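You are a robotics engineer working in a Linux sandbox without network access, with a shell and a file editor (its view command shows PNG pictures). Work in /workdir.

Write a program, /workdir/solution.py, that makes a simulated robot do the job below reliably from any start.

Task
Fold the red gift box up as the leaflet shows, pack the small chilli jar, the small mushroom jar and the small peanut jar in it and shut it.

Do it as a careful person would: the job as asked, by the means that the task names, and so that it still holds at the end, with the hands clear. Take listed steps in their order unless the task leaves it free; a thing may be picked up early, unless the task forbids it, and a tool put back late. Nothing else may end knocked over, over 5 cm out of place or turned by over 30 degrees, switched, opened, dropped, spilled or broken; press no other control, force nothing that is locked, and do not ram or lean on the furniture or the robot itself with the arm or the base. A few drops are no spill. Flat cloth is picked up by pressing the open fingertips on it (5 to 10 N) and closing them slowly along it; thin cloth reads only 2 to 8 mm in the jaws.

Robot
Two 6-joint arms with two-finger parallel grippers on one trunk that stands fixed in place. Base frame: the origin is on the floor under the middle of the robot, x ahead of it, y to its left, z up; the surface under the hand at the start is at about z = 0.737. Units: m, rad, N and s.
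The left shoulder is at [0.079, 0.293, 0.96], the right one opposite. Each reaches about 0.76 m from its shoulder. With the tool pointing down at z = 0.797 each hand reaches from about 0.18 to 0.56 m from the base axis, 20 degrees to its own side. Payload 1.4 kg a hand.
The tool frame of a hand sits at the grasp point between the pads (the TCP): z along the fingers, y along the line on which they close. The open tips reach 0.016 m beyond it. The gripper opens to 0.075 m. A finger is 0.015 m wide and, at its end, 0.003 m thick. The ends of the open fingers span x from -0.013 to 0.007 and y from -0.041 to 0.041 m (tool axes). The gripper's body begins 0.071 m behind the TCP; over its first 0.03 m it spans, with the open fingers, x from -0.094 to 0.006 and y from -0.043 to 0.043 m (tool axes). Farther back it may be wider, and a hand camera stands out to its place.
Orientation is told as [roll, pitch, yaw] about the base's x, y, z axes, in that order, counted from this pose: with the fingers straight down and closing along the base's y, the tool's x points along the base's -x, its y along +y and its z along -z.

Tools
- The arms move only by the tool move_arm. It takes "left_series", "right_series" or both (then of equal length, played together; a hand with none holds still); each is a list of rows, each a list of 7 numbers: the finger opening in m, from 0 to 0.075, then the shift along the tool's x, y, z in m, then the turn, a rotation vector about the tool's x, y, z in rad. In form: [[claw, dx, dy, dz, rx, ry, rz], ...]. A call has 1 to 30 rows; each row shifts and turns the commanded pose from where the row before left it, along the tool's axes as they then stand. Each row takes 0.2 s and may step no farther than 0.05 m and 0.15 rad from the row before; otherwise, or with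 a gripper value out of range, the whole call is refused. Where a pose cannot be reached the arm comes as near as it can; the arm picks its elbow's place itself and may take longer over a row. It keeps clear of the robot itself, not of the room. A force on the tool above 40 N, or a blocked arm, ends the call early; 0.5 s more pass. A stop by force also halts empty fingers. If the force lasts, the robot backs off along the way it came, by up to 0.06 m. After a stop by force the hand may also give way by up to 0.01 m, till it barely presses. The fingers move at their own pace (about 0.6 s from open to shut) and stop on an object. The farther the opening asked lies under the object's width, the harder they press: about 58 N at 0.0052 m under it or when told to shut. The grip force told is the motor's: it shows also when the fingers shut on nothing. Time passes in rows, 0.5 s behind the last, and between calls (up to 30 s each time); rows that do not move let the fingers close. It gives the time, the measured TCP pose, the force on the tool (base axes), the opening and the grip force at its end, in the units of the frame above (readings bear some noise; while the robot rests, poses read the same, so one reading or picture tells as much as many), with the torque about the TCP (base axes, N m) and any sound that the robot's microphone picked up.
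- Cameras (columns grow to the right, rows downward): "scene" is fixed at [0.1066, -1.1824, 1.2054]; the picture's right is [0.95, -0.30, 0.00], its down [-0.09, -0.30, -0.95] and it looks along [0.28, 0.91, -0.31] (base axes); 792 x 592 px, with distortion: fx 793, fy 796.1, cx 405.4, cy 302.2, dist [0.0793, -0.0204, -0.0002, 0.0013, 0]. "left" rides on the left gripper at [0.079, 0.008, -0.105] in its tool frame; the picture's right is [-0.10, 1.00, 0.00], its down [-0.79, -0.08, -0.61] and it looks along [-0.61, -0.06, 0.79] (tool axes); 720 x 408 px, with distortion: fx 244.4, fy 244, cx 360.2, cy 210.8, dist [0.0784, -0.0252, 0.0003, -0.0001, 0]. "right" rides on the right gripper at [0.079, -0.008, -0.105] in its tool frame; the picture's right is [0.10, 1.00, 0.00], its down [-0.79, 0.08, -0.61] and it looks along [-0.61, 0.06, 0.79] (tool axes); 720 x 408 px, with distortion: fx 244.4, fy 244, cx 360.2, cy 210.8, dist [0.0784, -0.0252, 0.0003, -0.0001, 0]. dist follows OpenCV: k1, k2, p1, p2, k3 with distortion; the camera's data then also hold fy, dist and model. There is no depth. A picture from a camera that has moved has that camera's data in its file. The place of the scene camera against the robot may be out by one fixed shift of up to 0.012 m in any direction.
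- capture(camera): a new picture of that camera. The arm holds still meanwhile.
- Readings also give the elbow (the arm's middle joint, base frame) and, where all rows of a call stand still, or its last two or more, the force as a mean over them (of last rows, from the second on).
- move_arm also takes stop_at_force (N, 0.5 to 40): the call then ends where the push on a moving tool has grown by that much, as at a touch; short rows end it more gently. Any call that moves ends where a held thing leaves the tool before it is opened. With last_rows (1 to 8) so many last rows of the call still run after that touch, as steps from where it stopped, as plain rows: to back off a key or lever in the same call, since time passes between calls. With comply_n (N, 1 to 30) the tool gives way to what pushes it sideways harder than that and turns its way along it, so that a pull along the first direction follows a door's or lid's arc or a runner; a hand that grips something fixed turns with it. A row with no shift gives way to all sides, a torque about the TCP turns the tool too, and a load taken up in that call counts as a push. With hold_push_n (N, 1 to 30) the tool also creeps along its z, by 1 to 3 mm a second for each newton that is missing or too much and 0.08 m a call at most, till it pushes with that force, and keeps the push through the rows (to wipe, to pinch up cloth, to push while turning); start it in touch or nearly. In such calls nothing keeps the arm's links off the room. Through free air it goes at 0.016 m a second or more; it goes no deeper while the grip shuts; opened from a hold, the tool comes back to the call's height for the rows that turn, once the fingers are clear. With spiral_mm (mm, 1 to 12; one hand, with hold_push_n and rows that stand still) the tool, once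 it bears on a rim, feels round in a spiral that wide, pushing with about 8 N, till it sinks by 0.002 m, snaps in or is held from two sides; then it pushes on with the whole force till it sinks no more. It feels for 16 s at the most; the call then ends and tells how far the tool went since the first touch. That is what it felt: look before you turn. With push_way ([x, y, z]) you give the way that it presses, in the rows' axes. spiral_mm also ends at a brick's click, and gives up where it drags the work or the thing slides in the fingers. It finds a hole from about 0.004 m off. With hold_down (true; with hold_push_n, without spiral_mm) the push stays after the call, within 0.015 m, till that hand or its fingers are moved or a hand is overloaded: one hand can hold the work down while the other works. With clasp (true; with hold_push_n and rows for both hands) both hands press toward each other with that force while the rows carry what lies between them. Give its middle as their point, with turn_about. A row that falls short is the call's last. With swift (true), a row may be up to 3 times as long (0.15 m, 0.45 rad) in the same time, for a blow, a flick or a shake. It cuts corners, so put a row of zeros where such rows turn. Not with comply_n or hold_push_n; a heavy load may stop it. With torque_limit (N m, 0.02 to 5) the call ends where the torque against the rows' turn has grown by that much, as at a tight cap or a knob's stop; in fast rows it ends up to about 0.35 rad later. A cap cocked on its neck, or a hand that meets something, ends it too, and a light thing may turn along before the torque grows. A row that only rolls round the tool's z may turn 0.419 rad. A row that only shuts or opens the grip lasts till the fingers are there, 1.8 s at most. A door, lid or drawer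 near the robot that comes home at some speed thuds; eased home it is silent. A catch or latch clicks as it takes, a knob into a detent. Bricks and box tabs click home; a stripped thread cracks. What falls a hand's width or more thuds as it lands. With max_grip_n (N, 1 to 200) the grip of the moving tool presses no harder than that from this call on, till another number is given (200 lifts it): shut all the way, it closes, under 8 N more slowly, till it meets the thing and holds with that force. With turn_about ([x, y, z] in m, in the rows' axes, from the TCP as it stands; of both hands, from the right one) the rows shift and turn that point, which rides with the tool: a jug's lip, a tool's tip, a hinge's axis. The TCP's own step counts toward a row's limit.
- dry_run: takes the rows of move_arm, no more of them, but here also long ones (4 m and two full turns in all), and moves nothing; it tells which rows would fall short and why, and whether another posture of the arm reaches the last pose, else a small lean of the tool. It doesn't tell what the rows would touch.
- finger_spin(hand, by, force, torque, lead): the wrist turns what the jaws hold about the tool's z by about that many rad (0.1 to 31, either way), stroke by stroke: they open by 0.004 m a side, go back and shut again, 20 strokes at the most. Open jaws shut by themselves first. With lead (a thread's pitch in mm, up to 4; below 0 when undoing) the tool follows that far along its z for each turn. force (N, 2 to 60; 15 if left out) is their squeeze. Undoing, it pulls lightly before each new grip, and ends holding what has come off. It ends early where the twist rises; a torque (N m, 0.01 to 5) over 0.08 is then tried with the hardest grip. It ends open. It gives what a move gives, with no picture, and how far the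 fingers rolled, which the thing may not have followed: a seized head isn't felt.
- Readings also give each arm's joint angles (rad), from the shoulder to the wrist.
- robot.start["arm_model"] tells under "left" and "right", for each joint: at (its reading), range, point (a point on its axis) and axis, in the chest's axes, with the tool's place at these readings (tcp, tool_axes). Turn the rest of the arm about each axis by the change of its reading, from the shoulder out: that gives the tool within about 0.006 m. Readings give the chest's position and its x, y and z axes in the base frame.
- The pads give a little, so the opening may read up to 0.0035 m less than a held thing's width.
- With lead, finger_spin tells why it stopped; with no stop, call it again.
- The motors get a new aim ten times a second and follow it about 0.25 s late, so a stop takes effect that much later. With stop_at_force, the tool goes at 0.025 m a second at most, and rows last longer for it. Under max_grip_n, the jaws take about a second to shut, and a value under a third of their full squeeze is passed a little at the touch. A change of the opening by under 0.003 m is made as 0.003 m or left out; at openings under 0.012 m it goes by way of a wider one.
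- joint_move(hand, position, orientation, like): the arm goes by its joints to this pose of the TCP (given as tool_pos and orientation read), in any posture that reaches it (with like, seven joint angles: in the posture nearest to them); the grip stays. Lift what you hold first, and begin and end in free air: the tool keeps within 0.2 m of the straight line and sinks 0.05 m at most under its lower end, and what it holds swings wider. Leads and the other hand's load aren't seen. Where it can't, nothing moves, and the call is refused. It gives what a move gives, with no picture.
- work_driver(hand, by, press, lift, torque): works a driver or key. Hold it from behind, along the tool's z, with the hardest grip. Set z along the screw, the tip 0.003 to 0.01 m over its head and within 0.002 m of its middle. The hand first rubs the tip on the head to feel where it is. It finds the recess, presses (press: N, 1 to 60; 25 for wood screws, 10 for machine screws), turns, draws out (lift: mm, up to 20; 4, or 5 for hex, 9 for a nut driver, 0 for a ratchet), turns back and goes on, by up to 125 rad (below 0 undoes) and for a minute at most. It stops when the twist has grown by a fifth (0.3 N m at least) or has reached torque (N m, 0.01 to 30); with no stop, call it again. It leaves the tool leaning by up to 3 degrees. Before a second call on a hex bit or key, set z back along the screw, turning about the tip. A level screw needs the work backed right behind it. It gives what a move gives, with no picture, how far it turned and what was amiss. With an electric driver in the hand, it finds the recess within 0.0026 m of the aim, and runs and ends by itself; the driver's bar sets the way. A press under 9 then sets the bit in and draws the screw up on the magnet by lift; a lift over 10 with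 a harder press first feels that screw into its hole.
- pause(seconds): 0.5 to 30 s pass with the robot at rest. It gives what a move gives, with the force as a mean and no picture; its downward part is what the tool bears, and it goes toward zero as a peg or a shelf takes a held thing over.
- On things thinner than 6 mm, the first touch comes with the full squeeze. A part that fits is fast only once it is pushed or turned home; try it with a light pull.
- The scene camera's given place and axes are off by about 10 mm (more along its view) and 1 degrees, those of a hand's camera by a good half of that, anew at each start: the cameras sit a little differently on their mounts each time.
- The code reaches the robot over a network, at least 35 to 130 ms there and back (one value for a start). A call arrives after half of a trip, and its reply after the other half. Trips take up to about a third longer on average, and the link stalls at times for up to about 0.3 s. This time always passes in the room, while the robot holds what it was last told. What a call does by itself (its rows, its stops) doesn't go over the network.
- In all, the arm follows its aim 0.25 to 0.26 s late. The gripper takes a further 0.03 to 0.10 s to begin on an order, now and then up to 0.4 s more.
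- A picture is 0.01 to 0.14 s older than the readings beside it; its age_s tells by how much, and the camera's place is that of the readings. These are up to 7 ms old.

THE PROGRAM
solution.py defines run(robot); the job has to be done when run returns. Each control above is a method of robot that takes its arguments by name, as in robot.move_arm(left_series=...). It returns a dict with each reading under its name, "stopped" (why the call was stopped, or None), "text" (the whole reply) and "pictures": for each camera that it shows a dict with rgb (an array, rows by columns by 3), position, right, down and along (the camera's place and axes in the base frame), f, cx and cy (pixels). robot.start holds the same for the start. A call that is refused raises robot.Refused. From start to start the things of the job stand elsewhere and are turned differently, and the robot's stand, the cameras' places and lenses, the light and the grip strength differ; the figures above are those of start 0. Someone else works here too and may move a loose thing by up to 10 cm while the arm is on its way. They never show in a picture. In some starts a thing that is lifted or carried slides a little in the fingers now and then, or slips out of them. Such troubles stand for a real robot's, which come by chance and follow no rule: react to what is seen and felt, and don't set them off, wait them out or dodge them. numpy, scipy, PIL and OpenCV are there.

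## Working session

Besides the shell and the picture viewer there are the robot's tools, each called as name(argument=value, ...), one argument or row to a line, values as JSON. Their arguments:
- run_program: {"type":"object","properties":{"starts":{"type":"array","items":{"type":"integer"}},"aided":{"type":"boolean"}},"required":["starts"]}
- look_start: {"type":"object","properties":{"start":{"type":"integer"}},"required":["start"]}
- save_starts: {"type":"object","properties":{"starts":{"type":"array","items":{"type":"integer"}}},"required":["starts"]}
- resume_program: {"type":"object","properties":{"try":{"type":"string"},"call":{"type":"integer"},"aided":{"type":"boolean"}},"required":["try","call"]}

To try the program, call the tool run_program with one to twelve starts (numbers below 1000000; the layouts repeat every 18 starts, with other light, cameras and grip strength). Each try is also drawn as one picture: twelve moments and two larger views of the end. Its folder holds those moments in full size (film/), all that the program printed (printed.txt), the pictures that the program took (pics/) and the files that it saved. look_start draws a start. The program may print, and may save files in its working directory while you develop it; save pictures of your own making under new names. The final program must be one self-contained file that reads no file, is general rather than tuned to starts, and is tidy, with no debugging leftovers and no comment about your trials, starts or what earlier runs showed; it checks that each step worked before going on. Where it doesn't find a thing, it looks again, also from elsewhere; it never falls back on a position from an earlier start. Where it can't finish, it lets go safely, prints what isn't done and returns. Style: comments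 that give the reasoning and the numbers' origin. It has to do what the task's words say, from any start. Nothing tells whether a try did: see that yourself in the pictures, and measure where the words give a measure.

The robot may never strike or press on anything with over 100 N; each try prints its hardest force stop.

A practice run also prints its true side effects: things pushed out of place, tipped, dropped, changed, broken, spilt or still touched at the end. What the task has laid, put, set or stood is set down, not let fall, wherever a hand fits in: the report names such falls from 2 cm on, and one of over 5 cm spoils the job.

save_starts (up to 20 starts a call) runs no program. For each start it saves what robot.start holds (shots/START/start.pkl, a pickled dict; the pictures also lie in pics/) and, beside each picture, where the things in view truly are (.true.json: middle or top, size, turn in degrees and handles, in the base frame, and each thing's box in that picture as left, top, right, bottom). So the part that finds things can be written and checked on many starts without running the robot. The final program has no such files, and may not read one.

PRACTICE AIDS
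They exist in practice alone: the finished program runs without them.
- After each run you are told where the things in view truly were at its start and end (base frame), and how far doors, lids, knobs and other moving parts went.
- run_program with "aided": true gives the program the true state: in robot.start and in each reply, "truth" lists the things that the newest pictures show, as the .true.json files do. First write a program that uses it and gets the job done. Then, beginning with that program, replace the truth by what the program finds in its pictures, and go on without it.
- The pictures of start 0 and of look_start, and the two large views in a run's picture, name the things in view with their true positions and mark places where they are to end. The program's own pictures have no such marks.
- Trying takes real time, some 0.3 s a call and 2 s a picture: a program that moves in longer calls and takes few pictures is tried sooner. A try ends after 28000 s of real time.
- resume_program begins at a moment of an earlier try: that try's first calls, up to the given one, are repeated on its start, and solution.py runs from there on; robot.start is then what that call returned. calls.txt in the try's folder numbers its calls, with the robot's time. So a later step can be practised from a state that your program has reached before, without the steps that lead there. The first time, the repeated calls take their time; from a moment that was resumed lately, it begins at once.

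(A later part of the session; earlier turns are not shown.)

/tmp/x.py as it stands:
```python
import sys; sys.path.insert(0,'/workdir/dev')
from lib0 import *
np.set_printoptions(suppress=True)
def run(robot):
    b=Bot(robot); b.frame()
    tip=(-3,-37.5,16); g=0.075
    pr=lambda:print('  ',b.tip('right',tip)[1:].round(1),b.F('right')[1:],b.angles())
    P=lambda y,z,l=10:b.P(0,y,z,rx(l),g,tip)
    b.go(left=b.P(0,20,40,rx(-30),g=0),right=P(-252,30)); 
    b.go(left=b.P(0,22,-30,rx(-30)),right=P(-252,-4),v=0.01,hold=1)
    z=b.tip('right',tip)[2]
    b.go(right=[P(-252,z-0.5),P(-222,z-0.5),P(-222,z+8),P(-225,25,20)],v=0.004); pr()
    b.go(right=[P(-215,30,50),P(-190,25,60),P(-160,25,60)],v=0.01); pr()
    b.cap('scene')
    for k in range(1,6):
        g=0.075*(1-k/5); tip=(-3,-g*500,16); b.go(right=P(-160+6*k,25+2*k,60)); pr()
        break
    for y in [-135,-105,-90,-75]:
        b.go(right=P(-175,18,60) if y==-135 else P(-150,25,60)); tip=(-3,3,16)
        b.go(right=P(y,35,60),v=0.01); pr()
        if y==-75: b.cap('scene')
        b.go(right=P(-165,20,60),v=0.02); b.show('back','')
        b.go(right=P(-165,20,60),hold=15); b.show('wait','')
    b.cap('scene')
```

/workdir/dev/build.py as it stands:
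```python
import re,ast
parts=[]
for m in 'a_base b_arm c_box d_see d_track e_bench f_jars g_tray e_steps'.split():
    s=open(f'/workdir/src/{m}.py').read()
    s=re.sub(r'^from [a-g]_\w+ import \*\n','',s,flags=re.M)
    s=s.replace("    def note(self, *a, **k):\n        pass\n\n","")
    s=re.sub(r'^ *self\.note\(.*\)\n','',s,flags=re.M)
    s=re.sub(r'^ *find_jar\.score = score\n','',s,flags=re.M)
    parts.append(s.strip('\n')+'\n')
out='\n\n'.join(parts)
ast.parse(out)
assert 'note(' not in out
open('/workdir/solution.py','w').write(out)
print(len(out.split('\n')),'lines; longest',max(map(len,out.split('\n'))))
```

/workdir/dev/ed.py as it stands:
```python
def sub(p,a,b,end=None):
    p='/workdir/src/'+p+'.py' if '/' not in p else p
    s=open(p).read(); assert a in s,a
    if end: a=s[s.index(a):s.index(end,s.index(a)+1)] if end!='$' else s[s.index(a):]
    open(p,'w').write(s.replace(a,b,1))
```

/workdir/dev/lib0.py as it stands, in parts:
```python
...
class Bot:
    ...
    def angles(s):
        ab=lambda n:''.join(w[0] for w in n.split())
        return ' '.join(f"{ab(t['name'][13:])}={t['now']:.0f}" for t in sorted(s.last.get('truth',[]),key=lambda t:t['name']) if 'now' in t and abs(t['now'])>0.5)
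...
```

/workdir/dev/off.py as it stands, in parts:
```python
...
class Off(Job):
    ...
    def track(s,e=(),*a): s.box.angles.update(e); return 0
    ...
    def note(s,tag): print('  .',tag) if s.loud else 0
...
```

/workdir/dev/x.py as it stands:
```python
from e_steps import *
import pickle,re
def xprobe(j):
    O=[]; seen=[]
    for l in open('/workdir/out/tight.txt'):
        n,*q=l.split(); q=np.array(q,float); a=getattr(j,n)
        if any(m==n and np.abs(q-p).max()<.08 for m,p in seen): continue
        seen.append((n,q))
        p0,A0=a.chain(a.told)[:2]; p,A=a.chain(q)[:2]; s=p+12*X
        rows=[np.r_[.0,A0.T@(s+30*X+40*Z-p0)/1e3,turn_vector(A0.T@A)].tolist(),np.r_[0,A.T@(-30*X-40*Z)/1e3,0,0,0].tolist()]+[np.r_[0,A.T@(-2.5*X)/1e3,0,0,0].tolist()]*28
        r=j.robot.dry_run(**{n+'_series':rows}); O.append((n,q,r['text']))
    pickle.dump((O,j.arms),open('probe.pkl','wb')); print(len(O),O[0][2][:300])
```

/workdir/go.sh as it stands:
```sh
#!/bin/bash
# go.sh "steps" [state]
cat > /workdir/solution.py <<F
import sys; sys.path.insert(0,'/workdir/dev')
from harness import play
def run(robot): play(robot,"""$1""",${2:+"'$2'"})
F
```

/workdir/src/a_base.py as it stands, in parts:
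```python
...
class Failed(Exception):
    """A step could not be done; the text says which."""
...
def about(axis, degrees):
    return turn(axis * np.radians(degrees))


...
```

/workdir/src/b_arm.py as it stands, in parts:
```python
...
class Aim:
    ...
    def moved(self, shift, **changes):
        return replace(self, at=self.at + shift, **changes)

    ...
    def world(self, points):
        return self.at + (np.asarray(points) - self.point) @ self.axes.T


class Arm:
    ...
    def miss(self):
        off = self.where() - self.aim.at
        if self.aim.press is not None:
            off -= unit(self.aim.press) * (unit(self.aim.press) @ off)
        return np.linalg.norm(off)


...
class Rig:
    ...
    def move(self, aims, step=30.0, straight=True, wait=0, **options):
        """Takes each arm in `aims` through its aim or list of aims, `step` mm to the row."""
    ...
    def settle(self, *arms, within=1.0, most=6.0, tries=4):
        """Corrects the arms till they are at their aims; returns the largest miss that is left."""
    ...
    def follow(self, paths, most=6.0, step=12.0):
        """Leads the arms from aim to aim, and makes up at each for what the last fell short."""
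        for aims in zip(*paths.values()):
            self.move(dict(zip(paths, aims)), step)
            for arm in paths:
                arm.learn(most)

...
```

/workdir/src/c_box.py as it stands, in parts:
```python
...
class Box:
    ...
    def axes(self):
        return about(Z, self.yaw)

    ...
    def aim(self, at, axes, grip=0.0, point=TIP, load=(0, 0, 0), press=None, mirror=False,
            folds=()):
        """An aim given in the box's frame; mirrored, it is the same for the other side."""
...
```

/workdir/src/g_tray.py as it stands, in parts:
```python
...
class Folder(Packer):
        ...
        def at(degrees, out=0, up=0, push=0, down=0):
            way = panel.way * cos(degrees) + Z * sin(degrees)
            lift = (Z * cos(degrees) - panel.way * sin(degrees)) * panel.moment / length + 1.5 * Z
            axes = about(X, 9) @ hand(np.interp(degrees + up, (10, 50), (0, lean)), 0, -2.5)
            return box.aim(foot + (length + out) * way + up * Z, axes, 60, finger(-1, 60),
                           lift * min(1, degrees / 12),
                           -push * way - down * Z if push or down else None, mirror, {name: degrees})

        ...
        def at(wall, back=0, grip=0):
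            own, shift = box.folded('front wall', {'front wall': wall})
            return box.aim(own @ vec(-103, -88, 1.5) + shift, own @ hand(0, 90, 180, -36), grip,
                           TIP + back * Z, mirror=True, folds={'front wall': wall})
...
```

run_program(
  starts=[36,40],
)

```text
start 36: the program ran to its end; ended at 808 s after 549 calls; force stops 0; side effects: none; picture: runs/095_start36/film.png
truly, at the start (base frame, m): red gift box middle [0.347, -0.039, 0.739], turned -64.0 degrees; small chilli jar middle [0.377, 0.213, 0.757], turned 164.0 degrees; red gift box inside top [0.35, -0.037, 0.74], turned -64.0 degrees; small mushroom jar middle [0.298, 0.327, 0.757], turned -100.0 degrees; small peanut jar middle [0.558, -0.413, 0.757], turned -172.0 degrees; red gift box left wall top middle [0.272, 0.116, 0.739], turned to 0.0 degrees (shut 90.0, open 0.0); red gift box front wall middle [0.262, -0.079, 0.739], turned to 0.0 degrees (shut 90.0, open 0.0); red gift box left outer wall middle [0.288, 0.084, 0.739], turned to 0.0 degrees (shut 90.0, open 0.0); red gift box left inner wall middle [0.257, 0.148, 0.739], turned to 0.0 degrees (shut 90.0, open 0.0); red gift box left front ear middle [0.208, 0.036, 0.739], turned to -0.0 degrees (shut 90.0, open 0.0); red gift box right front ear middle [0.318, -0.194, 0.739], turned to -0.0 degrees (shut 90.0, open 0.0); red gift box left back ear middle [0.375, 0.116, 0.739], turned to 0.0 degrees (shut 90.0, open 0.0); red gift box right outer wall middle [0.405, -0.161, 0.739], turned to 0.0 degrees (shut 90.0, open 0.0); red gift box right wall top middle [0.421, -0.194, 0.739], turned to 0.0 degrees (shut 90.0, open 0.0); red gift box back wall middle [0.431, 0.002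, 0.739], turned to -0.0 degrees (shut 90.0, open 0.0); red gift box left lid wing middle [0.465, 0.147, 0.739], turned to 0.0 degrees (shut 90.0, open 0.0)
truly, at the end (base frame, m): red gift box middle [0.398, 0.004, 0.739], turned -86.0 degrees; red gift box left wall top middle [0.391, 0.104, 0.804], turned to 90.7 degrees (shut 90.0, open 0.0); red gift box right wall top middle [0.405, -0.096, 0.804], turned to 90.4 degrees (shut 90.0, open 0.0); red gift box left outer wall middle [0.391, 0.107, 0.771], turned to 89.6 degrees (shut 90.0, open 0.0); red gift box left lid wing middle [0.392, 0.095, 0.777], turned to 90.4 degrees (shut 90.0, open 0.0); red gift box left inner wall middle [0.391, 0.1, 0.772], turned to 88.7 degrees (shut 90.0, open 0.0); red gift box right outer wall middle [0.405, -0.099, 0.771], turned to 89.6 degrees (shut 90.0, open 0.0); red gift box right lid wing middle [0.405, -0.088, 0.777], turned to 89.3 degrees (shut 90.0, open 0.0); red gift box right inner wall middle [0.405, -0.092, 0.772], turned to 88.9 degrees (shut 90.0, open 0.0); red gift box lid middle [0.398, 0.004, 0.801], turned to 91.1 degrees (shut 90.0, open 0.0); red gift box front wall middle [0.336, 0.0, 0.771], turned to 89.2 degrees (shut 90.0, open 0.0); red gift box tuck flap middle [0.339, 0.0, 0.77], turned to 88.5 degrees (shut 90.0, open 0.0); red gift box back wall middle [0.459, 0.008, 0.771], turned to 91.1 degrees (shut 90.0, open 0.0)
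truly, parts that move: red gift box left wall top turns from 90 (shut) to 0 (open) degrees: 0 at the start, -0.3 to 99 on the way, 90.7 at the end; red gift box front wall turns from 90 (shut) to 0 (open) degrees: 0 at the start, 0 to 137.5 on the way, 89.2 at the end; red gift box left outer wall turns from 90 (shut) to 0 (open) degrees: 0 at the start, -2.1 to 90.4 on the way, 89.6 at the end; red gift box left inner wall turns from 90 (shut) to 0 (open) degrees: 0 at the start, 0 to 107.8 on the way, 88.7 at the end; red gift box left front ear turns from 90 (shut) to 0 (open) degrees: -0 at the start, -3.9 to 172 on the way, 89.5 at the end; red gift box right front ear turns from 90 (shut) to 0 (open) degrees: -0 at the start, -3.4 to 171.9 on the way, 89.5 at the end; red gift box left back ear turns from 90 (shut) to 0 (open) degrees: 0 at the start, 0 to 172 on the way, 89.6 at the end; red gift box right outer wall turns from 90 (shut) to 0 (open) degrees: 0 at the start, -5.3 to 90.4 on the way, 89.6 at the end
The box is folded, packed and shut.

start 40: the program ran to its end; ended at 850 s after 550 calls; force stops 0; side effects: none; picture: runs/095_start40/film.png
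truly, at the start (base frame, m): red gift box middle [0.351, -0.11, 0.746], turned -91.0 degrees; small chilli jar middle [0.439, 0.181, 0.764], turned 177.0 degrees; red gift box inside top [0.355, -0.11, 0.747], turned -91.0 degrees; small mushroom jar middle [0.505, 0.307, 0.764], turned 148.0 degrees; small peanut jar middle [0.408, -0.575, 0.764], turned -37.0 degrees; red gift box left front ear middle [0.261, 0.019, 0.746], turned to -0.0 degrees (shut 90.0, open 0.0); red gift box right outer wall middle [0.348, -0.246, 0.746], turned to 0.0 degrees (shut 90.0, open 0.0); red gift box right wall top middle [0.347, -0.282, 0.746], turned to 0.0 degrees (shut 90.0, open 0.0); red gift box right front ear middle [0.255, -0.236, 0.746], turned to -0.0 degrees (shut 90.0, open 0.0); red gift box right inner wall middle [0.346, -0.317, 0.746], turned to 0.0 degrees (shut 90.0, open 0.0); red gift box left outer wall middle [0.353, 0.026, 0.746], turned to 0.0 degrees (shut 90.0, open 0.0); red gift box left wall top middle [0.354, 0.062, 0.746], turned to 0.0 degrees (shut 90.0, open 0.0); red gift box left inner wall middle [0.355, 0.097, 0.746], turned to 0.0 degrees (shut 90.0, open 0.0); red gift box right back ear middle [0.441, -0.239, 0.746], turned to 0.0 degrees (shut 90.0, open 0.0); red gift box front wall middle [0.257, -0.108, 0.746], turned to 0.0 degrees (shut 90.0, open 0.0); red gift box back wall middle [0.445, -0.112, 0.746], turned to -0.0 degrees (shut 90.0, open 0.0)
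truly, at the end (base frame, m): red gift box middle [0.387, -0.003, 0.746], turned -85.0 degrees; red gift box left wall top middle [0.379, 0.097, 0.811], turned to 90.8 degrees (shut 90.0, open 0.0); red gift box right wall top middle [0.396, -0.103, 0.811], turned to 90.8 degrees (shut 90.0, open 0.0); red gift box left outer wall middle [0.378, 0.1, 0.778], turned to 89.6 degrees (shut 90.0, open 0.0); red gift box right outer wall middle [0.396, -0.106, 0.778], turned to 89.6 degrees (shut 90.0, open 0.0); red gift box right lid wing middle [0.396, -0.094, 0.784], turned to 90.5 degrees (shut 90.0, open 0.0); red gift box left lid wing middle [0.38, 0.089, 0.784], turned to 90.4 degrees (shut 90.0, open 0.0); red gift box right inner wall middle [0.396, -0.099, 0.779], turned to 88.6 degrees (shut 90.0, open 0.0); red gift box left inner wall middle [0.379, 0.093, 0.779], turned to 88.5 degrees (shut 90.0, open 0.0); red gift box lid middle [0.388, -0.003, 0.808], turned to 91.1 degrees (shut 90.0, open 0.0); red gift box front wall middle [0.326, -0.008, 0.778], turned to 89.2 degrees (shut 90.0, open 0.0); red gift box tuck flap middle [0.329, -0.008, 0.777], turned to 88.6 degrees (shut 90.0, open 0.0); red gift box back wall middle [0.448, 0.002, 0.778], turned to 91.1 degrees (shut 90.0, open 0.0)
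truly, parts that move: red gift box left front ear turns from 90 (shut) to 0 (open) degrees: -0 at the start, -3.7 to 171.9 on the way, 89.5 at the end; red gift box right outer wall turns from 90 (shut) to 0 (open) degrees: 0 at the start, -3.1 to 90.4 on the way, 89.6 at the end; red gift box right wall top turns from 90 (shut) to 0 (open) degrees: 0 at the start, -0.2 to 99.5 on the way, 90.8 at the end; red gift box right front ear turns from 90 (shut) to 0 (open) degrees: -0 at the start, -3.2 to 172 on the way, 89.5 at the end; red gift box right inner wall turns from 90 (shut) to 0 (open) degrees: 0 at the start, 0 to 107.3 on the way, 88.6 at the end; red gift box left outer wall turns from 90 (shut) to 0 (open) degrees: 0 at the start, -2.2 to 90.4 on the way, 89.6 at the end; red gift box left wall top turns from 90 (shut) to 0 (open) degrees: 0 at the start, -0.3 to 98.9 on the way, 90.8 at the end; red gift box left inner wall turns from 90 (shut) to 0 (open) degrees: 0 at the start, 0 to 106.1 on the way, 88.5 at the end
The box is folded, packed and shut.
```

View /workdir/runs/095_start36/film.png

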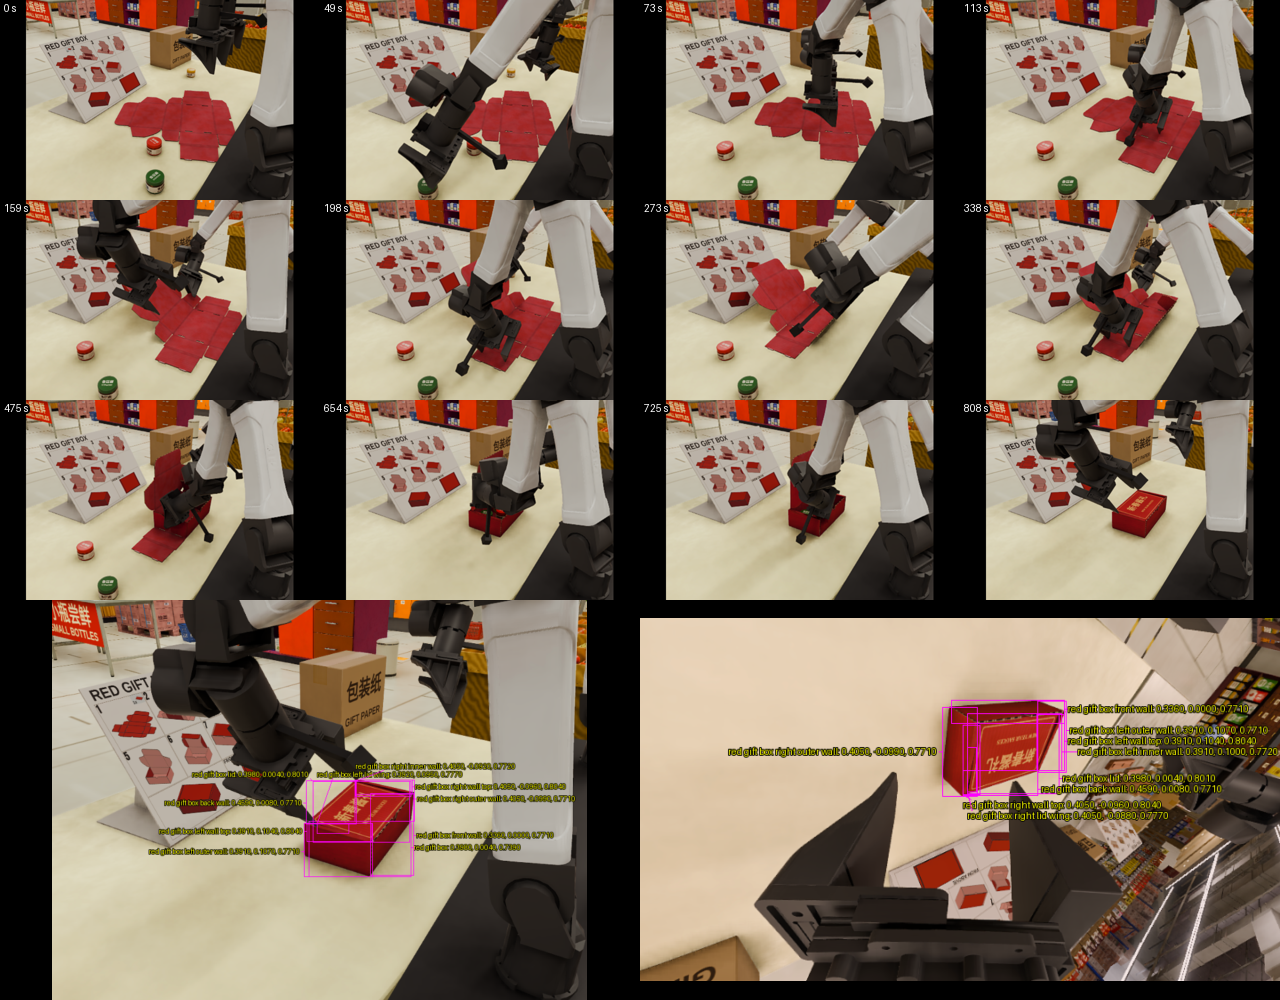

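```bash
cd /workdir && cp solution.py old/solution_095.py
cat dev/off.py | head -120
```

```text
"""offline path check: off('steps',X,**angles)"""
from chk import *
import chk,traceback,x,os
from e_steps import *
_G2={n:g[(np.round(g[:,0]-g[:,0].min())%6==0)&(np.round(g[:,1]-g[:,1].min())%6==0)] for n,g in chk._G.items()}
for n,p in PANELS.items():
    c=np.vstack([p.corners,p.corners[:1]]); e=np.vstack([np.linspace(a,b,int(np.linalg.norm(a-b)/3)+2) for a,b in zip(c[:-1],c[1:])]); _G2[n]=np.vstack([_G2[n],np.c_[e,np.full(len(e),1.5)]])
def leaf(P): return 640-0.15*np.abs(P[:,1])+0.3*(P[:,2]-740)-P[:,0]
LOW=[]; STEP=['']
class Off(Job):
    near=-1.0; far=5; loud=False
    def __init__(s,X,ang):
        s.left,s.right=s.arms=[Arm(chk._st,'left'),Arm(chk._st,'right')]; s.box=Box(X,0,740,0); s.heard=''; s.doubted=np.zeros(3); s.bent=Counter(); s.rounds=[0,0]; s.flat_x=X; s.overview=[]; s.jars={n:vec(*p,740) for n,p in dict(chilli=(612,275),mushroom=(612,188),peanut=(385,-405)).items()}
        import f_jars; f_jars.find_jar=lambda v,n,*a:s.jars[n]; f_jars.is_bare=lambda v,p:p[1]<s.edge; s.edge=300
        s.set(**ang); s.quiet=True; s.rest(); s.quiet=False
    def set(s,**ang):
        for k,v in ang.items():
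            for n in PANELS:
                if ab(n)==k or (n.split()[0] in('left','right') and ab(n)[1:]==k and k not in('fw','bw')): s.box.angles[n]=v
    def settle(s,*a,**k): return 0
    def track(s,e=(),*a): s.box.angles.update(e); return 0
    def look(s,*a): return [0]
    def shows_in_place(s,v): return True
    def check_hold(s,a): a.width=45
    def check_pinch(s,*a): pass
    def pinch(s,*arms): s.move({arm: replace(arm.aim, grip=0) for arm in arms})
    def seat_side(s,a): s.set(**{a.name[0]+k:90 for k in('ow','wt','iw')}); s.heard='click'; super().seat_side(a)
    def snap(s,*a,**k): pass
    def sync(s): pass
    def note(s,tag): print('  .',tag) if s.loud else 0
    def move(s,aims,step=30,straight=True,wait=0,**o):
        P={}
        for arm,w in aims.items():
            P[arm]=[]
            for aim in w if isinstance(w,list) else [w]:
                b=arm.aim; arm.trim=np.zeros(6); arm.told=arm.goal; st=arm.stretch; arm.stretch=lambda f:np.zeros(6)
                try: path=arm.plan(aim,8 if straight else 20,straight)
                finally: del arm.stretch
                lead=arm.stretch(aim.load+(0 if aim.press is None else aim.press)); rest=s.box.angles
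                for n,v in b.folds.items(): rest[n]=max(rest[n],.57*(v-14))
                for i,(q,g) in enumerate(path):
                    k=(i+1)/len(path); P[arm].append((q,g,q+k*lead,{n:(1-k)*b.folds.get(n,rest[n])+k*aim.folds.get(n,rest[n]) for n in {*b.folds,*aim.folds}}))
                arm.q=arm.motors=arm.goal; arm.grip=aim.grip; arm.width=aim.grip or 9
        if s.quiet: return
        W={}
        def put(k,d,lim):
            if d<lim and d<W.get(k[0],(99,))[0]: W[k[0]]=d,k[1]
        N=max(map(len,P.values()))
        for i in range(N):
            now={a:P[a][min(int(i*len(P[a])/N+.999),len(P[a])-1)] if a in P else (a.goal,a.grip,a.goal+a.stretch(a.aim.load+(0 if a.aim.press is None else a.aim.press)),a.aim.folds) for a in s.arms}
            ang={}; [ang.update({n:max(v,s.box.angles[n]-3) if 'wall' in n and 'inner' not in n or 'ear' in n else v for n,v in v[3].items()}) for v in now.values()]; C=[];K=[]
            Ws={n:s.box.world(_G2[n]@Q.T+sh) for n in PANELS for Q,sh in [s.box.folded(n,ang)]}
            put(('LEAF','flap'),leaf(Ws['flap']).min(),15)
            for arm,(q,g,qc,_) in now.items():
                h=arm.name[0].upper(); Pt,r,t=cloud(arm,q,g); LOW.append((STEP[0],np.c_[Pt,r][Pt[:,2]-r<740+52])); C.append((Pt,r,t)); K.append(cloud(arm,qc,g)); p,A=arm.pose(q)[:2]
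                m=np.degrees(np.minimum(np.minimum(q,qc)-arm.limits[0],arm.limits[1]-np.maximum(q,qc))); put((h+':J',m.argmin()+1),m.min(),3)
                for PP in (Pt,K[-1][0]):
                    d=np.stack([PP[:,0]-150,np.maximum(PP[:,2]-895,780-PP[:,2])],1); d=np.linalg.norm(np.maximum(d,0),axis=1)+np.minimum(d.max(1),0)-r; put((h+':plat',t[d.argmin()]),d.min(),45)
                if d.min()<50 and i==N-1 and arm in P and os.environ.get('REC'): print(arm.name,*qc,file=open('/workdir/out/tight.txt','a'))
                d=np.where(Pt[:,2]<1040,leaf(Pt)-r,99); put((h+':LEAF',t[d.argmin()]),d.min(),15)
                d=np.where(t=='tip',3,0)+Pt[:,2]-r-740; put((h+':table',t[d.argmin()]),d.min(),2)
                for n,Wn in Ws.items():
                    if np.linalg.norm(Wn.mean(0)-p)>330: continue
                    T=(Wn-p)@A; d,k=sdf(T,g); j=d.argmin(); d,k=d[j],k[j]
                    if k=='fin': k='f%s%.0f'%('+-'[int(T[j,1]<0)] if g>5 else '',16-T[j,2])
                    big=r>0; dd=np.linalg.norm(Pt[big][:,None]-Wn[::3],axis=2).min(1)-r[big]
                    if dd.min()<d: d,k=dd.min(),t[big][dd.argmin()]
                    if g<1 and k[0]=='f' and abs(T[j,1])<2.5 and abs(s.box.axes@s.box.folded(n,ang)[0][:,2]@A[:,1])>.99: continue
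                    put((h+':'+ab(n),k),d-1.5,s.near if k[0]=='f' and k[1]!='o' and (arm.aim.load.any() and n in arm.aim.folds or arm.aim.press is not None) else s.far)
            for nm,((Pa,r,t),(Q,u,v)) in (('arms',C),('cmd',K)):
                d=np.linalg.norm(Pa[::2,None]-Q[::2],axis=2)-r[::2,None]-u[::2]; a,b=np.unravel_index(d.argmin(),d.shape); put((nm,t[2*a]+'/'+v[2*b]),d.min(),45 if r[2*a]+u[2*b]>0 else 25)
        fr=[f for f in traceback.extract_stack() if f.filename.endswith(('steps.py','x.py')) or '/src/f_' in f.filename or '/src/g_' in f.filename or f.name in('slide','off','<module>')][-1]
        old=getattr(s,'old',{}); s.old={k:round(v[0]) for k,v in W.items()}; W={k:v for k,v in W.items() if old.get(k)!=round(v[0])}
        if W: print(f'{fr.name}:{fr.lineno}',{ab(n):round(v) for a in aims for n,v in a.aim.folds.items()} or '',*[f'{k}/{w}={d:.0f}' for k,(d,w) in W.items()])
def clear(box,arm,aim,skip=()):
    """smallest margin of one pose, and what sets it"""
    q,e=arm.solve(aim)
    if e>1: return -99,'reach'
    Pt,r,t=cloud(arm,q,aim.grip); p,A=arm.pose(q)[:2]; m=np.degrees(np.minimum(q-arm.limits[0],arm.limits[1]-q)); o=[(m.min()*2,'J%d'%(m.argmin()+1))]
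    d=np.stack([Pt[:,0]-150,np.maximum(Pt[:,2]-895,780-Pt[:,2])],1); d=np.linalg.norm(np.maximum(d,0),axis=1)+np.minimum(d.max(1),0)-r; o.append((d.min()-15,'pl'))
    o.append(((leaf(Pt)-r).min(),'LF')); d=np.where(t=='tip',99,Pt[:,2]-r-740); o.append((d.min(),'T'+t[d.argmin()][:2]))
    for n in PANELS:
        if ab(n) in skip: continue
        Q,sh=box.folded(n,aim.folds); Wn=box.world(_G2[n]@Q.T+sh); d,k=sdf((Wn-p)@A,aim.grip); big=r>0
        o.append((min(d.min(),(np.linalg.norm(Pt[big][:,None]-Wn[::3],axis=2).min(1)-r[big]).min())-1.5,ab(n)))
    return min(o)
def apart(aL,aR):
    (Pa,r,t),(Q,u,v)=[cloud(a,a.solve(m)[0],m.grip) for a,m in((L,aL),(R,aR))]
    return (np.linalg.norm(Pa[::2,None]-Q[::2],axis=2)-r[::2,None]-u[::2]).min()
def off(steps,X=410,loud=False,far=5,**ang):
    Off.far=far
    j=Off(X,ang); j.loud=loud
    for st in steps.split():
        j.quiet=st[0]=='_'; st=st.lstrip('_'); STEP[0]=st
        try: eval('x.'+st+'(j)' if st[0]=='x' else 'j.'+st+('' if '(' in st else '()'),{'j':j,**globals(),'L':j.left,'R':j.right})
        except Failed as e: print('FAILED',st,e,[f.lineno for f in traceback.extract_tb(e.__traceback__) if 'src' in f.filename]); break
    return j
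if __name__=='__main__': off(sys.argv[1],**eval('dict(%s)'%','.join(sys.argv[2:])))
```

```bash
cd /workdir && for c in "bw=86 l=3" "bw=90 l=7"; do echo "== $c"; python3 dev/off.py "raise_side(R) roll_side(R,True)" X=385 fw=87 $c be=89 fe=89 far=14 | grep -oE "^[a-z_]+:[0-9]+ (\{[^}]*\})?| R:(rlw|l|f|bw|fw|llw|plat|J)/[^ ]*" | tr -d '\n' | sed -E 's/([a-z_]+_side:)/\n\1/g' | grep =; echo; done; cat src/c_box.py | sed -n 95,166p
```

```text
== bw=86 l=3

== bw=90 l=7
pry:42 {'rwt': 0}pry:47 {'rwt': 0}pry:51 {'rwt': 68}pry:53 {'rwt': 34} R:rlw/f+78=5
roll_side:321 {'row': 90, 'rwt': 60, 'riw': 10} R:f/f+65=3
roll_side:321 {'row': 90, 'rwt': 88, 'riw': 12} R:f/f+65=8 R:l/f+65=9 R:rlw/f+66=12
roll_side:321 {'row': 90, 'rwt': 88, 'riw': 12} R:l/f+65=10 R:f/f+67=11
roll_side:321 {'row': 90, 'rwt': 92, 'riw': 35} R:f/f+75=13 R:rlw/f-65=11
roll_side:321 {'row': 90, 'rwt': 94, 'riw': 52} R:l/f+66=9 R:rlw/f-65=8
roll_side:321 {'row': 90, 'rwt': 94, 'riw': 64} R:l/f-67=7 R:rlw/f-66=7
roll_side:325 {'row': 90, 'rwt': 72, 'riw': 106} R:l/f-66=8


    def aim(self, at, axes, grip=0.0, point=TIP, load=(0, 0, 0), press=None, mirror=False,
            folds=()):
        """An aim given in the box's frame; mirrored, it is the same for the other side."""
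        flip = MIRROR if mirror else np.eye(3)
        frame = self.axes @ flip
        return Aim(self.origin + frame @ at, frame @ axes @ flip, grip, flip @ point, frame @ load,
                   None if press is None else frame @ press, swapped(dict(folds), mirror))


def sprung_back(degrees):
    """Where a crease comes to rest after it was bent so far; fitted to bends of 15 to 163."""
    return 0.57 * (degrees - 14)


def swapped(angles, mirror=True):
    """The same angles for the creases on the other side."""
    other = {'left': 'right', 'right': 'left'} if mirror else {}
    return {' '.join(other.get(word, word) for word in name.split()): angle
            for name, angle in angles.items()}


def inside(corners, points, margin=0.0):
    """Which of the 2D points lie in the convex hull of the corners, grown by the margin."""
    hull = cv2.convexHull(corners.astype(np.float32))[:, 0]
    along = unit(np.roll(hull, -1, 0) - hull)
    outward = np.c_[along[:, 1], -along[:, 0]]
    return (points @ outward.T - (hull * outward).sum(1)).max(-1) < margin


def edge_points(corners, spacing=5.0):
    """Points along an open outline, clear of its corners, and the outward normals there."""
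    points, normals = [], []
    for a, b in zip(corners[:-1], corners[1:]):
        length = np.linalg.norm(b - a)
        if length < 12:
            continue
        along = (b - a) / length
        normal = vec(along[1], -along[0])
        normal *= np.sign(normal @ (a - corners.mean(0)))
        for distance in np.linspace(3, length - 3, int(length / spacing)):
            points.append(a + along * distance)
            normals.append(normal)
    return np.reshape(points, (-1, 2)), np.reshape(normals, (-1, 2))


def blank_outline():
    """Points on the upper edge of the flat blank, where it borders on the table."""
    points, normals = map(np.vstack, zip(*[edge_points(p.corners) for p in PANELS.values()]))
    free = ~np.any([inside(p.corners, points + 5 * normals, 1.0) for p in PANELS.values()], 0)
    on_tab = (np.abs(points[:, 1]) > 238) & (np.abs(np.abs(points[:, 0]) - 32) < 14)
    free &= ~on_tab
    return (np.c_[points[free], np.full(free.sum(), CARD)],
            np.c_[normals[free], np.zeros(free.sum())])


OUTLINE, OUTLINE_NORMALS = blank_outline()


def finger(side, grip):
    """The middle of one open finger's end; `side` is the sign of the tool's y."""
    return TIP + side * (grip / 2 + 1.5) * Y


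def against(box, name, spot, angles, axes, grip=0.0, side=0, gap=0.0, load=0.0, mirror=False):
    """The aim at which a fingertip touches a panel's outer face when the creases stand at
    `angles`. `spot` is the place on the flat blank, `side` the finger, or 0 for both shut."""
    own, shift = box.folded(name, {**swapped(box.angles, mirror), **angles})
    normal = own[:, 2]
    reach = np.abs(normal @ axes) @ (6, 1.5 if side else 3, 0)  # half the fingertip's size
    return box.aim(own @ vec(*spot, 0) + shift - (reach + gap) * normal, axes, grip,
                   finger(side, grip), load * normal, mirror=mirror, folds=angles)
```

```bash
cd /workdir && for d in runs/09[0234]_start*; do f=$d/log.txt; [ -f $f ] || continue; echo -n "${d#runs/0} "; awk '/== fold the right wall/{if(!s){s=1; print prev}} s==1&&/pinch|drawn Re|track/{print} s==1&&/pry 7/{s=2} /track/{prev=$0}' $f | sed -E 's/^[0-9]+ //; s/track \([^)]*\) e\([^)]*\)/T/; s/ [lr][fb]e=[^ ]*//g; s/box\([^)]*\)//; s/ [0-9.]+s$//; s/pinch 2.[0-9] Le.*//; s/pinch 2.[0-9]/P/; s/drawn/D/; s/fw=6[^ ]* //' | tr '\n' '|'; echo; done
```

```text
90_start19 T bw=36 l=3 rlw=-2/1|P Re(2,0,-0)F(-1,-0,-1) bw=35|D Re(0,0,1)F(0,-0,-1) bw=87 |T bw=87/87 l=4/4 rlw=-2/1||T fw=83/84 bw=87/87 l=4/4 rlw=-1/1|T fw=77 bw=43 l=6|P Re(0,0,-1)F(-0,-0,-0)|D Re(0,1,0)F(-2,-0,1) bw=89 |T fw=77/77 bw=88/89 l=5/5||T fw=90/88 bw=88/89 l=5/5|
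90_start28 T bw=36 l=-1|P Re(0,0,1)F(-0,0,-1) bw=35 |D Re(0,1,0)F(-1,-1,0) bw=85|T bw=86/85 l=-1/0||T fw=88/90 bw=84/86 l=3/0|
90_start29 T bw=35 l=2|P Re(-2,-1,-3)F(1,-0,2) bw=35|D Re(0,-1,1)F(0,-0,-0) bw=86 |T fw=59/62 bw=84/86 l=5/2|D Re(1,0,0)F(-0,-0,-0) |T bw=86/87 l=4/2||T fw=89/88 bw=86/87 l=3/2|
90_start35 
92_start19 T bw=35 l=2|P Re(1,-0,-0)F(-1,-1,-2) bw=35|D Re(-0,0,1)F(-0,-0,-0) bw=86 |T bw=85/86 l=4/3||T fw=89/88 bw=86/87 l=3/3|
92_start28 T bw=35 l=3|pinch 1.9 Re(1,0,1)F(1,0,2) bw=36|D Re(-0,1,1)F(1,0,-1) bw=88 |T bw=86/88 l=4/2||T fw=90/88 bw=87/88 l=3/2|
92_start29 T bw=35 l=3|P Re(-1,-0,-1)F(-0,0,-1) bw=35|D Re(2,1,1)F(-1,-0,0) bw=86 |T fw=59/61 bw=85/86 l=5/3|D Re(1,0,0)F(-0,-0,-0) |T fw=59/61 bw=86/87 l=5/3||T fw=89/87 bw=86/87 l=4/3|
92_start35 
93_start19 T bw=35 l=4|P Re(0,-0,3)F(1,0,1) bw=35|D Re(-0,-0,0)F(1,0,-1) bw=88 |T bw=86/88 l=6/4||T fw=74/88 bw=87/88 l=4/4|T fw=75 bw=44 l=6 rlw=1|P Re(1,0,-0)F(0,-0,1)|D Re(-0,-0,0)F(-2,-0,2) bw=88 |T fw=74/77 bw=88/88 l=5/4 rlw=1/1||T fw=82/85 bw=89/89 l=4/4 rlw=-1/1|T fw=77 bw=43 l=8 rlw=1/1|P Re(-1,-1,-3)F(0,-0,1)|D Re(-1,0,-0)F(0,0,-0) bw=89|T fw=75/77 bw=89/89 l=5/4 rlw=-2/1|D Re(-1,1,-0)F(1,-0,-1) |T fw=72/77 bw=89/89 l=5/4 rlw=-3/1||T fw=92/89 bw=88/89 l=5/4 rlw=1/1|
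93_start20 T bw=34 l=6|P Re(1,1,-1)F(0,-0,1) bw=36|D Re(-1,-0,0)F(1,-0,-1) bw=88|T bw=86/88 l=8/4||T fw=87/85 bw=88/89 l=5/4|
93_start23 T bw=35 l=4|P Re(-0,0,2)F(-1,0,-3) bw=35|D Re(0,-0,1)F(-1,0,1) bw=86 |T bw=84/86 l=6/5|D Re(3,1,2)F(-2,0,-1) |T bw=85/87 l=7/5|D Re(4,2,4)F(-2,1,-4)|T bw=85/87 l=6/5||T fw=78/84 bw=86/87 l=5/5|T fw=80 bw=45 l=4 rlw=0/2|P Re(-0,1,0)F(0,-0,0)|D Re(0,-0,0)F(-1,0,0) bw=87 |T fw=80/77 bw=87/87 l=5/5 rlw=-0/2||T fw=91/88 bw=87/87 l=4/5 rlw=1/2|
93_start24 T bw=33 l=4|pinch 1.9 Re(0,0,-0)F(0,-0,1) bw=34|D Re(-1,-0,0)F(-1,-0,0) bw=88|T bw=86/88 l=5/3||T fw=88/86 bw=87/88 l=3/3|
93_start31 T bw=36 l=2|P Re(-1,0,-3)F(-0,-0,0) bw=35|D Re(-0,-0,0)F(2,0,-3) bw=85 |T bw=84/85 l=5/3|D Re(-0,-0,-0)F(-0,0,-1) |T bw=85/86 l=4/3|D Re(0,-1,-0)F(-1,0,0) bw=86|T bw=85/86 l=4/3||T fw=85/86 bw=87/86 l=2/3|
93_start35 T bw=33 l=5|P Re(2,1,-0)F(0,0,1) bw=34|D Re(7,3,8)F(2,1,-8) bw=89 |T bw=87/89 l=6/6||T fw=88/86 bw=89/89 l=5/6|
94_start19 T bw=36 l=-2|P Re(-1,-0,-1)F(0,-0,1) bw=36 |D Re(-1,-1,-0)F(1,0,-1) bw=85|T bw=83/85 l=3/0|D Re(-0,-0,0)F(-0,-0,-0) |T bw=82/86 l=6/0|D Re(1,1,2)F(0,0,-2)|T bw=82/86 l=7/0|T bw=46 l=2 rlw=-1/1|P Re(1,1,0)F(-0,-0,-1)|D Re(0,-0,1)F(-2,-0,2) bw=88 |T bw=87/88 l=1/0 rlw=0/1||T fw=91/88 bw=89/88 l=-2/0 rlw=0/1|
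94_start21 T bw=34 l=2|P Re(-2,-1,-1)F(0,0,1) bw=35|D Re(0,0,1)F(-1,-0,1) bw=86 |T bw=85/86 l=4/2||T fw=89/90 bw=87/87 l=1/2|
94_start23 T bw=32 l=6|P Re(1,1,0)F(-1,-0,-2) bw=34 |D Re(2,0,3)F(2,1,-4) bw=90 |T bw=89/90 l=4/4||T fw=91/91 bw=89/90 l=4/4|
94_start25 T bw=35 l=3|P Re(-0,-0,1)F(0,-0,0) bw=35|D Re(1,1,1)F(1,0,-2) bw=86 |T bw=85/86 l=5/3||T fw=91/88 bw=85/86 l=4/3|
94_start31 T bw=35 l=1|P Re(-0,-1,-2)F(0,-0,2) bw=35|D Re(-1,0,-1)F(0,0,-1) bw=85 |T bw=83/85 l=5/2|D Re(0,-0,0)F(-0,0,-0) |T bw=83/86 l=5/2|D Re(0,0,1)F(-0,0,-0)|T bw=85/86 l=3/2||T fw=90/88 bw=87/86 l=2/2|
94_start35 T bw=33 l=8|P Re(2,0,3)F(-0,-0,-1) bw=34|D Re(7,2,7)F(1,1,-5) bw=90 |T bw=87/90 l=9/6||T fw=87/87 bw=90/90 l=6/6|
```

```bash
cd /workdir && for d in runs/09[34]_start*; do f=$d/log.txt; echo -n "${d#runs/0} "; awk '/back 110|back 90/{print} /== fold the left wall/{if(!s){s=1}} s==1&&/track|raise/{n++; if(n==1||n>4)print} s==1&&/roll/{s=2}' $f | sed -E 's/^[0-9]+ //; s/track \([^)]*\) e\([^)]*\)/T/; s/ [lr]([fb]e|wt|iw)=[^ ]*//g; s/box\([^)]*\)//; s/ [0-9.]+s$//; s/F\([^)]*\)//g' | tr '\n' '|'; echo; done
```

```text
93_start19 back 90 Re(-1,0,-0) rlw=0|back 110 Re(7,2,7) l=15 low=-2 row=-5 rlw=-3 |T fw=89/89 bw=89/89 l=1/3 rlw=-2/-1|raise Le(-1,0,1) low=58|raise Le(1,0,0) low=79|
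93_start20 back 90 Re(1,0,1) l=6 rlw=0|back 110 Re(8,1,7) l=18 low=-2 row=-4 rlw=-3 |T fw=88/86 bw=87/88 l=5/3|raise Le(-1,-0,-0) low=60|raise Le(2,-2,1) low=82|
93_start23 back 90 Re(1,-0,1) rlw=0|back 110 Re(9,1,6) l=18 row=-4 rlw=-2|
93_start24 back 90 Re(0,0,0) rlw=1|back 110 Re(8,1,6) l=16 row=-5 rlw=-2 |T fw=87/87 bw=88/88 l=3/3|raise Le(1,-1,1) low=63|raise Le(0,1,0) low=84|
93_start31 back 90 Re(-0,0,1) l=7 rlw=0|back 110 Re(5,1,7) l=15 row=-6 rlw=-2 |T fw=89/86 bw=86/86 l=3/3|raise Le(1,0,2) low=61|raise Le(0,-1,0) low=82|
93_start35 back 90 Re(1,-0,1) rlw=0|back 110 Re(9,1,7) l=19 row=-4 rlw=-3 |
94_start19 back 90 Re(-0,0,-1) rlw=0|back 110 Re(6,0,5) l=14 low=-4 row=-7 rlw=-3 |T fw=86/86 bw=87/87 l=1/0 rlw=1/1|raise Le(-0,1,1) low=59|raise Le(0,-0,-1) low=81|
94_start21 back 90 Re(-1,2,-0) rlw=0|back 110 Re(6,1,7) l=15 low=-5 row=-6 rlw=-3 |T fw=91/90 bw=88/87 l=1/2|raise Le(-1,-0,2) low=63|raise Le(0,-1,0) low=85|
94_start23 back 90 Re(-1,-0,-2) rlw=0|back 110 Re(10,-0,5) l=16 low=-3 row=-5 rlw=-3 |T fw=90/87 bw=88/89 l=4/4|raise Le(-0,-1,0) low=62|raise Le(-1,1,-1) low=83|
94_start25 back 90 Re(-2,0,-1) rlw=-0|back 110 Re(7,2,6) l=16 low=-3 row=-5 rlw=-3 |T fw=86/86 bw=85/86 l=4/3|raise Le(-1,-1,1) low=61|raise Le(1,1,-0) low=83|
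94_start31 back 90 Re(2,-1,-0) l=8 rlw=1|back 110 Re(7,0,6) l=15 row=-5 rlw=-2 |T fw=87/86 bw=86/86 l=2/2|raise Le(0,-1,-0) low=65|raise Le(0,1,-1) low=87|
94_start35 back 90 Re(1,0,2) rlw=0|back 110 Re(12,-0,7) l=22 low=-2 row=-2 rlw=-3 |
```

```bash
cd /workdir && cat dev/ed.py && python3 - <<'E'
import sys; sys.path.insert(0,'dev')
from ed import sub
sub('g_tray','''        self.follow({arm: [at((now + 87) / 2), at(87)]})
        for _ in range(3):
            self.settle(arm, most=3)
            self.note('drawn')
            self.track({'back wall': 87}, self.left)
            if box.angles['back wall'] > 83.5:
                return
            self.move({arm: arm.aim.moved(at(87).at - at(max(box.angles['back wall'], 75)).at)}, 5)
        raise Failed('the back wall does not stand upright')
''','''
        def wanted():
            """Under 84 degrees the ear wedges the side wall; if the lid leans over, its wing blocks it."""
            return min(87.5 - 0.45 * box.angles['lid'], 87)
        self.follow({arm: [at((now + 87) / 2), at(wanted())]})
        for slack in (2, 3, 4.5):
            self.settle(arm, most=3)
            self.note('drawn')
            self.track({'back wall': 86}, self.left)
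            short = wanted() - box.angles['back wall']
            if -slack / 2 < short < slack:  # from the left, the wall looks about a degree too low
                return
            here = self.slack(arm) if short < 0 else arm.aim
            swing, crease = about(box.axes[:, 1], -min(short, 12)), box.world((61.5, 0, 0))
            self.move({arm: replace(here, at=crease + swing @ (here.at - crease), axes=swing @ here.axes)}, 5)
        raise Failed('the back wall does not stand upright')
''')
sub('g_tray','''            self.follow({arm: [aim]}, 3)
            self.note('raise')
''','''            self.follow({arm: [aim]}, 3)
            self.note('raise')
            if arm.miss() > 17:
                raise Failed(f'the {arm.name} wall does not come up')
''')
E
sed -i 's/for slack in (2, 3, 4.5)/for leeway in (2, 3, 4.5)/; s/if -slack \/ 2 < short < slack:/if -leeway \/ 2 < short < leeway:/' src/g_tray.py
./go.sh "opt(stop='pack',fix=False,fails=3) loud('drawn|raise|seat') work" 094_start35/s290.pkl; grep -n "fail" runs/094_start21/log.txt | cut -c1-250; grep -n "^jars" runs/094_start21/log.txt
```

```text
def sub(p,a,b,end=None):
    p='/workdir/src/'+p+'.py' if '/' not in p else p
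    s=open(p).read(); assert a in s,a
    if end: a=s[s.index(a):s.index(end,s.index(a)+1)] if end!='$' else s[s.index(a):]
    open(p,'w').write(s.replace(a,b,1))
6:18 fail the peanut jar is no longer where it was clear_table:132 park:123 pick:73 Le(-3,-4,2)F(0,-0,1) Re(1,1,1)F(0,0,-1)
11:42 fail a move ended early: right hand out of reach, approached as far as the arm can: row 1 (row 1: the arm would meet the robot's body; short by 0.009 m and clear_table:132 park:123 pick:74 follow:319 Le(-2,-0,-1)F(0,0,1) Re(-7,11,26)F(10,-12,-4
3:jars c(464,380)e(2,0) m(476,289)e(2,0) p(281,-357)e(-1,-2)
8:jars c(464,379)e(2,-0) m(476,288)e(2,-0) p(226,-359)e(-2,-2)
13:jars c(464,379)e(2,-0) m(476,288)e(3,-0) p(226,-358)e(-2,-1)
```

resume_program(
  try="094_start35",
  call=290,
  aided=true,
)

```text
start 35: the program ran to its end; ended at 602 s after 122 calls; force stops 0; side effects: none; picture: runs/096_start35/film.png
truly, at the start (base frame, m): red gift box middle [0.252, -0.152, 0.746], turned -94.0 degrees; small chilli jar middle [0.243, 0.198, 0.764], turned 48.0 degrees; red gift box inside top [0.256, -0.153, 0.748], turned -94.0 degrees; small mushroom jar middle [0.437, 0.044, 0.764], turned 142.0 degrees; small peanut jar middle [0.316, -0.466, 0.764], turned -3.0 degrees; red gift box left wall top middle [0.264, 0.019, 0.746], turned to 0.0 degrees (shut 90.0, open 0.0); red gift box left inner wall middle [0.267, 0.054, 0.746], turned to 0.0 degrees (shut 90.0, open 0.0); red gift box right back ear middle [0.335, -0.286, 0.746], turned to 0.0 degrees (shut 90.0, open 0.0); red gift box left outer wall middle [0.262, -0.017, 0.746], turned to 0.0 degrees (shut 90.0, open 0.0); red gift box right outer wall middle [0.242, -0.288, 0.746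], turned to 0.0 degrees (shut 90.0, open 0.0); red gift box right wall top middle [0.239, -0.324, 0.746], turned to 0.0 degrees (shut 90.0, open 0.0); red gift box left back ear middle [0.354, -0.032, 0.746], turned to 0.0 degrees (shut 90.0, open 0.0); red gift box right inner wall middle [0.237, -0.359, 0.746], turned to 0.0 degrees (shut 90.0, open 0.0); red gift box right lid wing middle [0.43, -0.282, 0.746], turned to 0.0 degrees (shut 90.0, open 0.0); red gift box left front ear middle [0.169, -0.018, 0.746], turned to -0.0 degrees (shut 90.0, open 0.0); red gift box back wall middle [0.346, -0.159, 0.746], turned to -0.0 degrees (shut 90.0, open 0.0)
truly, at the end (base frame, m): red gift box middle [0.377, -0.006, 0.746], turned -90.0 degrees; small chilli jar middle [0.38, 0.397, 0.764], turned 153.0 degrees; red gift box inside top [0.381, -0.006, 0.748], turned -90.0 degrees; small mushroom jar middle [0.602, 0.176, 0.764], turned 163.0 degrees; small peanut jar middle [0.316, -0.466, 0.764], turned -3.0 degrees; red gift box left lid wing middle [0.433, 0.111, 0.872], turned to 0.0 degrees (shut 90.0, open 0.0); red gift box right lid wing middle [0.434, -0.122, 0.872], turned to 0.7 degrees (shut 90.0, open 0.0); red gift box left wall top middle [0.376, 0.094, 0.811], turned to 90.1 degrees (shut 90.0, open 0.0); red gift box right wall top middle [0.377, -0.106, 0.811], turned to 92.5 degrees (shut 90.0, open 0.0); red gift box right front ear middle [0.343, -0.106, 0.778], turned to 89.5 degrees (shut 90.0, open 0.0); red gift box left outer wall middle [0.376, 0.098, 0.779], turned to 89.6 degrees (shut 90.0, open 0.0); red gift box right outer wall middle [0.377, -0.109, 0.779], turned to 89.6 degrees (shut 90.0, open 0.0); red gift box left inner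 wall middle [0.376, 0.091, 0.779], turned to 89.2 degrees (shut 90.0, open 0.0); red gift box right inner wall middle [0.377, -0.102, 0.779], turned to 86.9 degrees (shut 90.0, open 0.0); red gift box left back ear middle [0.411, 0.095, 0.778], turned to 89.5 degrees (shut 90.0, open 0.0); red gift box right back ear middle [0.412, -0.106, 0.778], turned to 89.5 degrees (shut 90.0, open 0.0)
truly, parts that move: red gift box left wall top turns from 90 (shut) to 0 (open) degrees: 0 at the start, -0.3 to 99.4 on the way, 90.1 at the end; red gift box left inner wall turns from 90 (shut) to 0 (open) degrees: 0 at the start, 0 to 111.3 on the way, 89.2 at the end; red gift box right back ear turns from 90 (shut) to 0 (open) degrees: 0 at the start, 0 to 172 on the way, 89.5 at the end; red gift box left outer wall turns from 90 (shut) to 0 (open) degrees: 0 at the start, -3 to 90.4 on the way, 89.6 at the end; red gift box right outer wall turns from 90 (shut) to 0 (open) degrees: 0 at the start, -3.3 to 90.4 on the way, 89.6 at the end; red gift box right wall top turns from 90 (shut) to 0 (open) degrees: 0 at the start, -0.1 to 98.6 on the way, 92.5 at the end; red gift box left back ear turns from 90 (shut) to 0 (open) degrees: 0 at the start, 0 to 172 on the way, 89.5 at the end; red gift box right inner wall turns from 90 (shut) to 0 (open) degrees: 0 at the start, 0 to 98.9 on the way, 86.9 at the end
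305 drawn Re(2,1,5)F(3,1,-6) bw=87 rbe=90 box(-5,1,0,1,0)
313 drawn Le(2,-1,1)F(1,-0,-12) box(1,0,0,0,0)
315 drawn Le(0,-1,3)F(1,-1,-13)
342 raise Re(-0,1,4)F(0,1,-0) row=0 rwt=22 riw=4 box(-2,-1,0,0,0)
343 raise Re(1,2,-2)F(-0,0,1) row=12 rwt=31 riw=7
344 raise Re(-0,-1,-3)F(0,1,1) row=33 rwt=36
345 raise Re(-1,1,1)F(0,1,-0) row=59 rwt=38 riw=9
346 raise Re(-0,-0,-0)F(1,1,-1) row=78 rwt=40
357 seat shut 9.3 Re(-10,-1,-3)F(4,0,-3)
358 seat 9.3 Re(-8,-3,3)F(4,1,-26) rwt=91 riw=90
359 seat open Re(-8,-0,3)F(5,1,-28) riw=88
380 raise Le(-1,-1,4)F(0,-1,0) low=0 lwt=23 liw=2 box(-1,2,0,-0,0)
381 raise Le(1,0,-0)F(0,-2,-1) low=12 lwt=32 liw=5
382 raise Le(0,1,-2)F(0,-2,-0) low=32 lwt=40 liw=7
383 raise Le(-0,-1,0)F(1,-2,-1) low=57 lwt=41
384 raise Le(1,1,0)F(1,-2,-2) low=78
395 seat shut 9.1 Le(-6,2,-1)F(2,-0,-2) liw=111
396 seat 9.3 Le(-5,1,2)F(2,-0,-23) lwt=91 liw=90
397 seat open Le(-4,-2,4)F(4,-0,-27) bw=88
399 seat 8.6 Le(-4,0,4)F(4,-0,-21) Re(-11,-2,3)F(4,-1,-28) box(3,1,0,-0,0)
400 seat open Re(-11,1,2)F(6,-1,-30)
stopped before pack the jars 412 375
```

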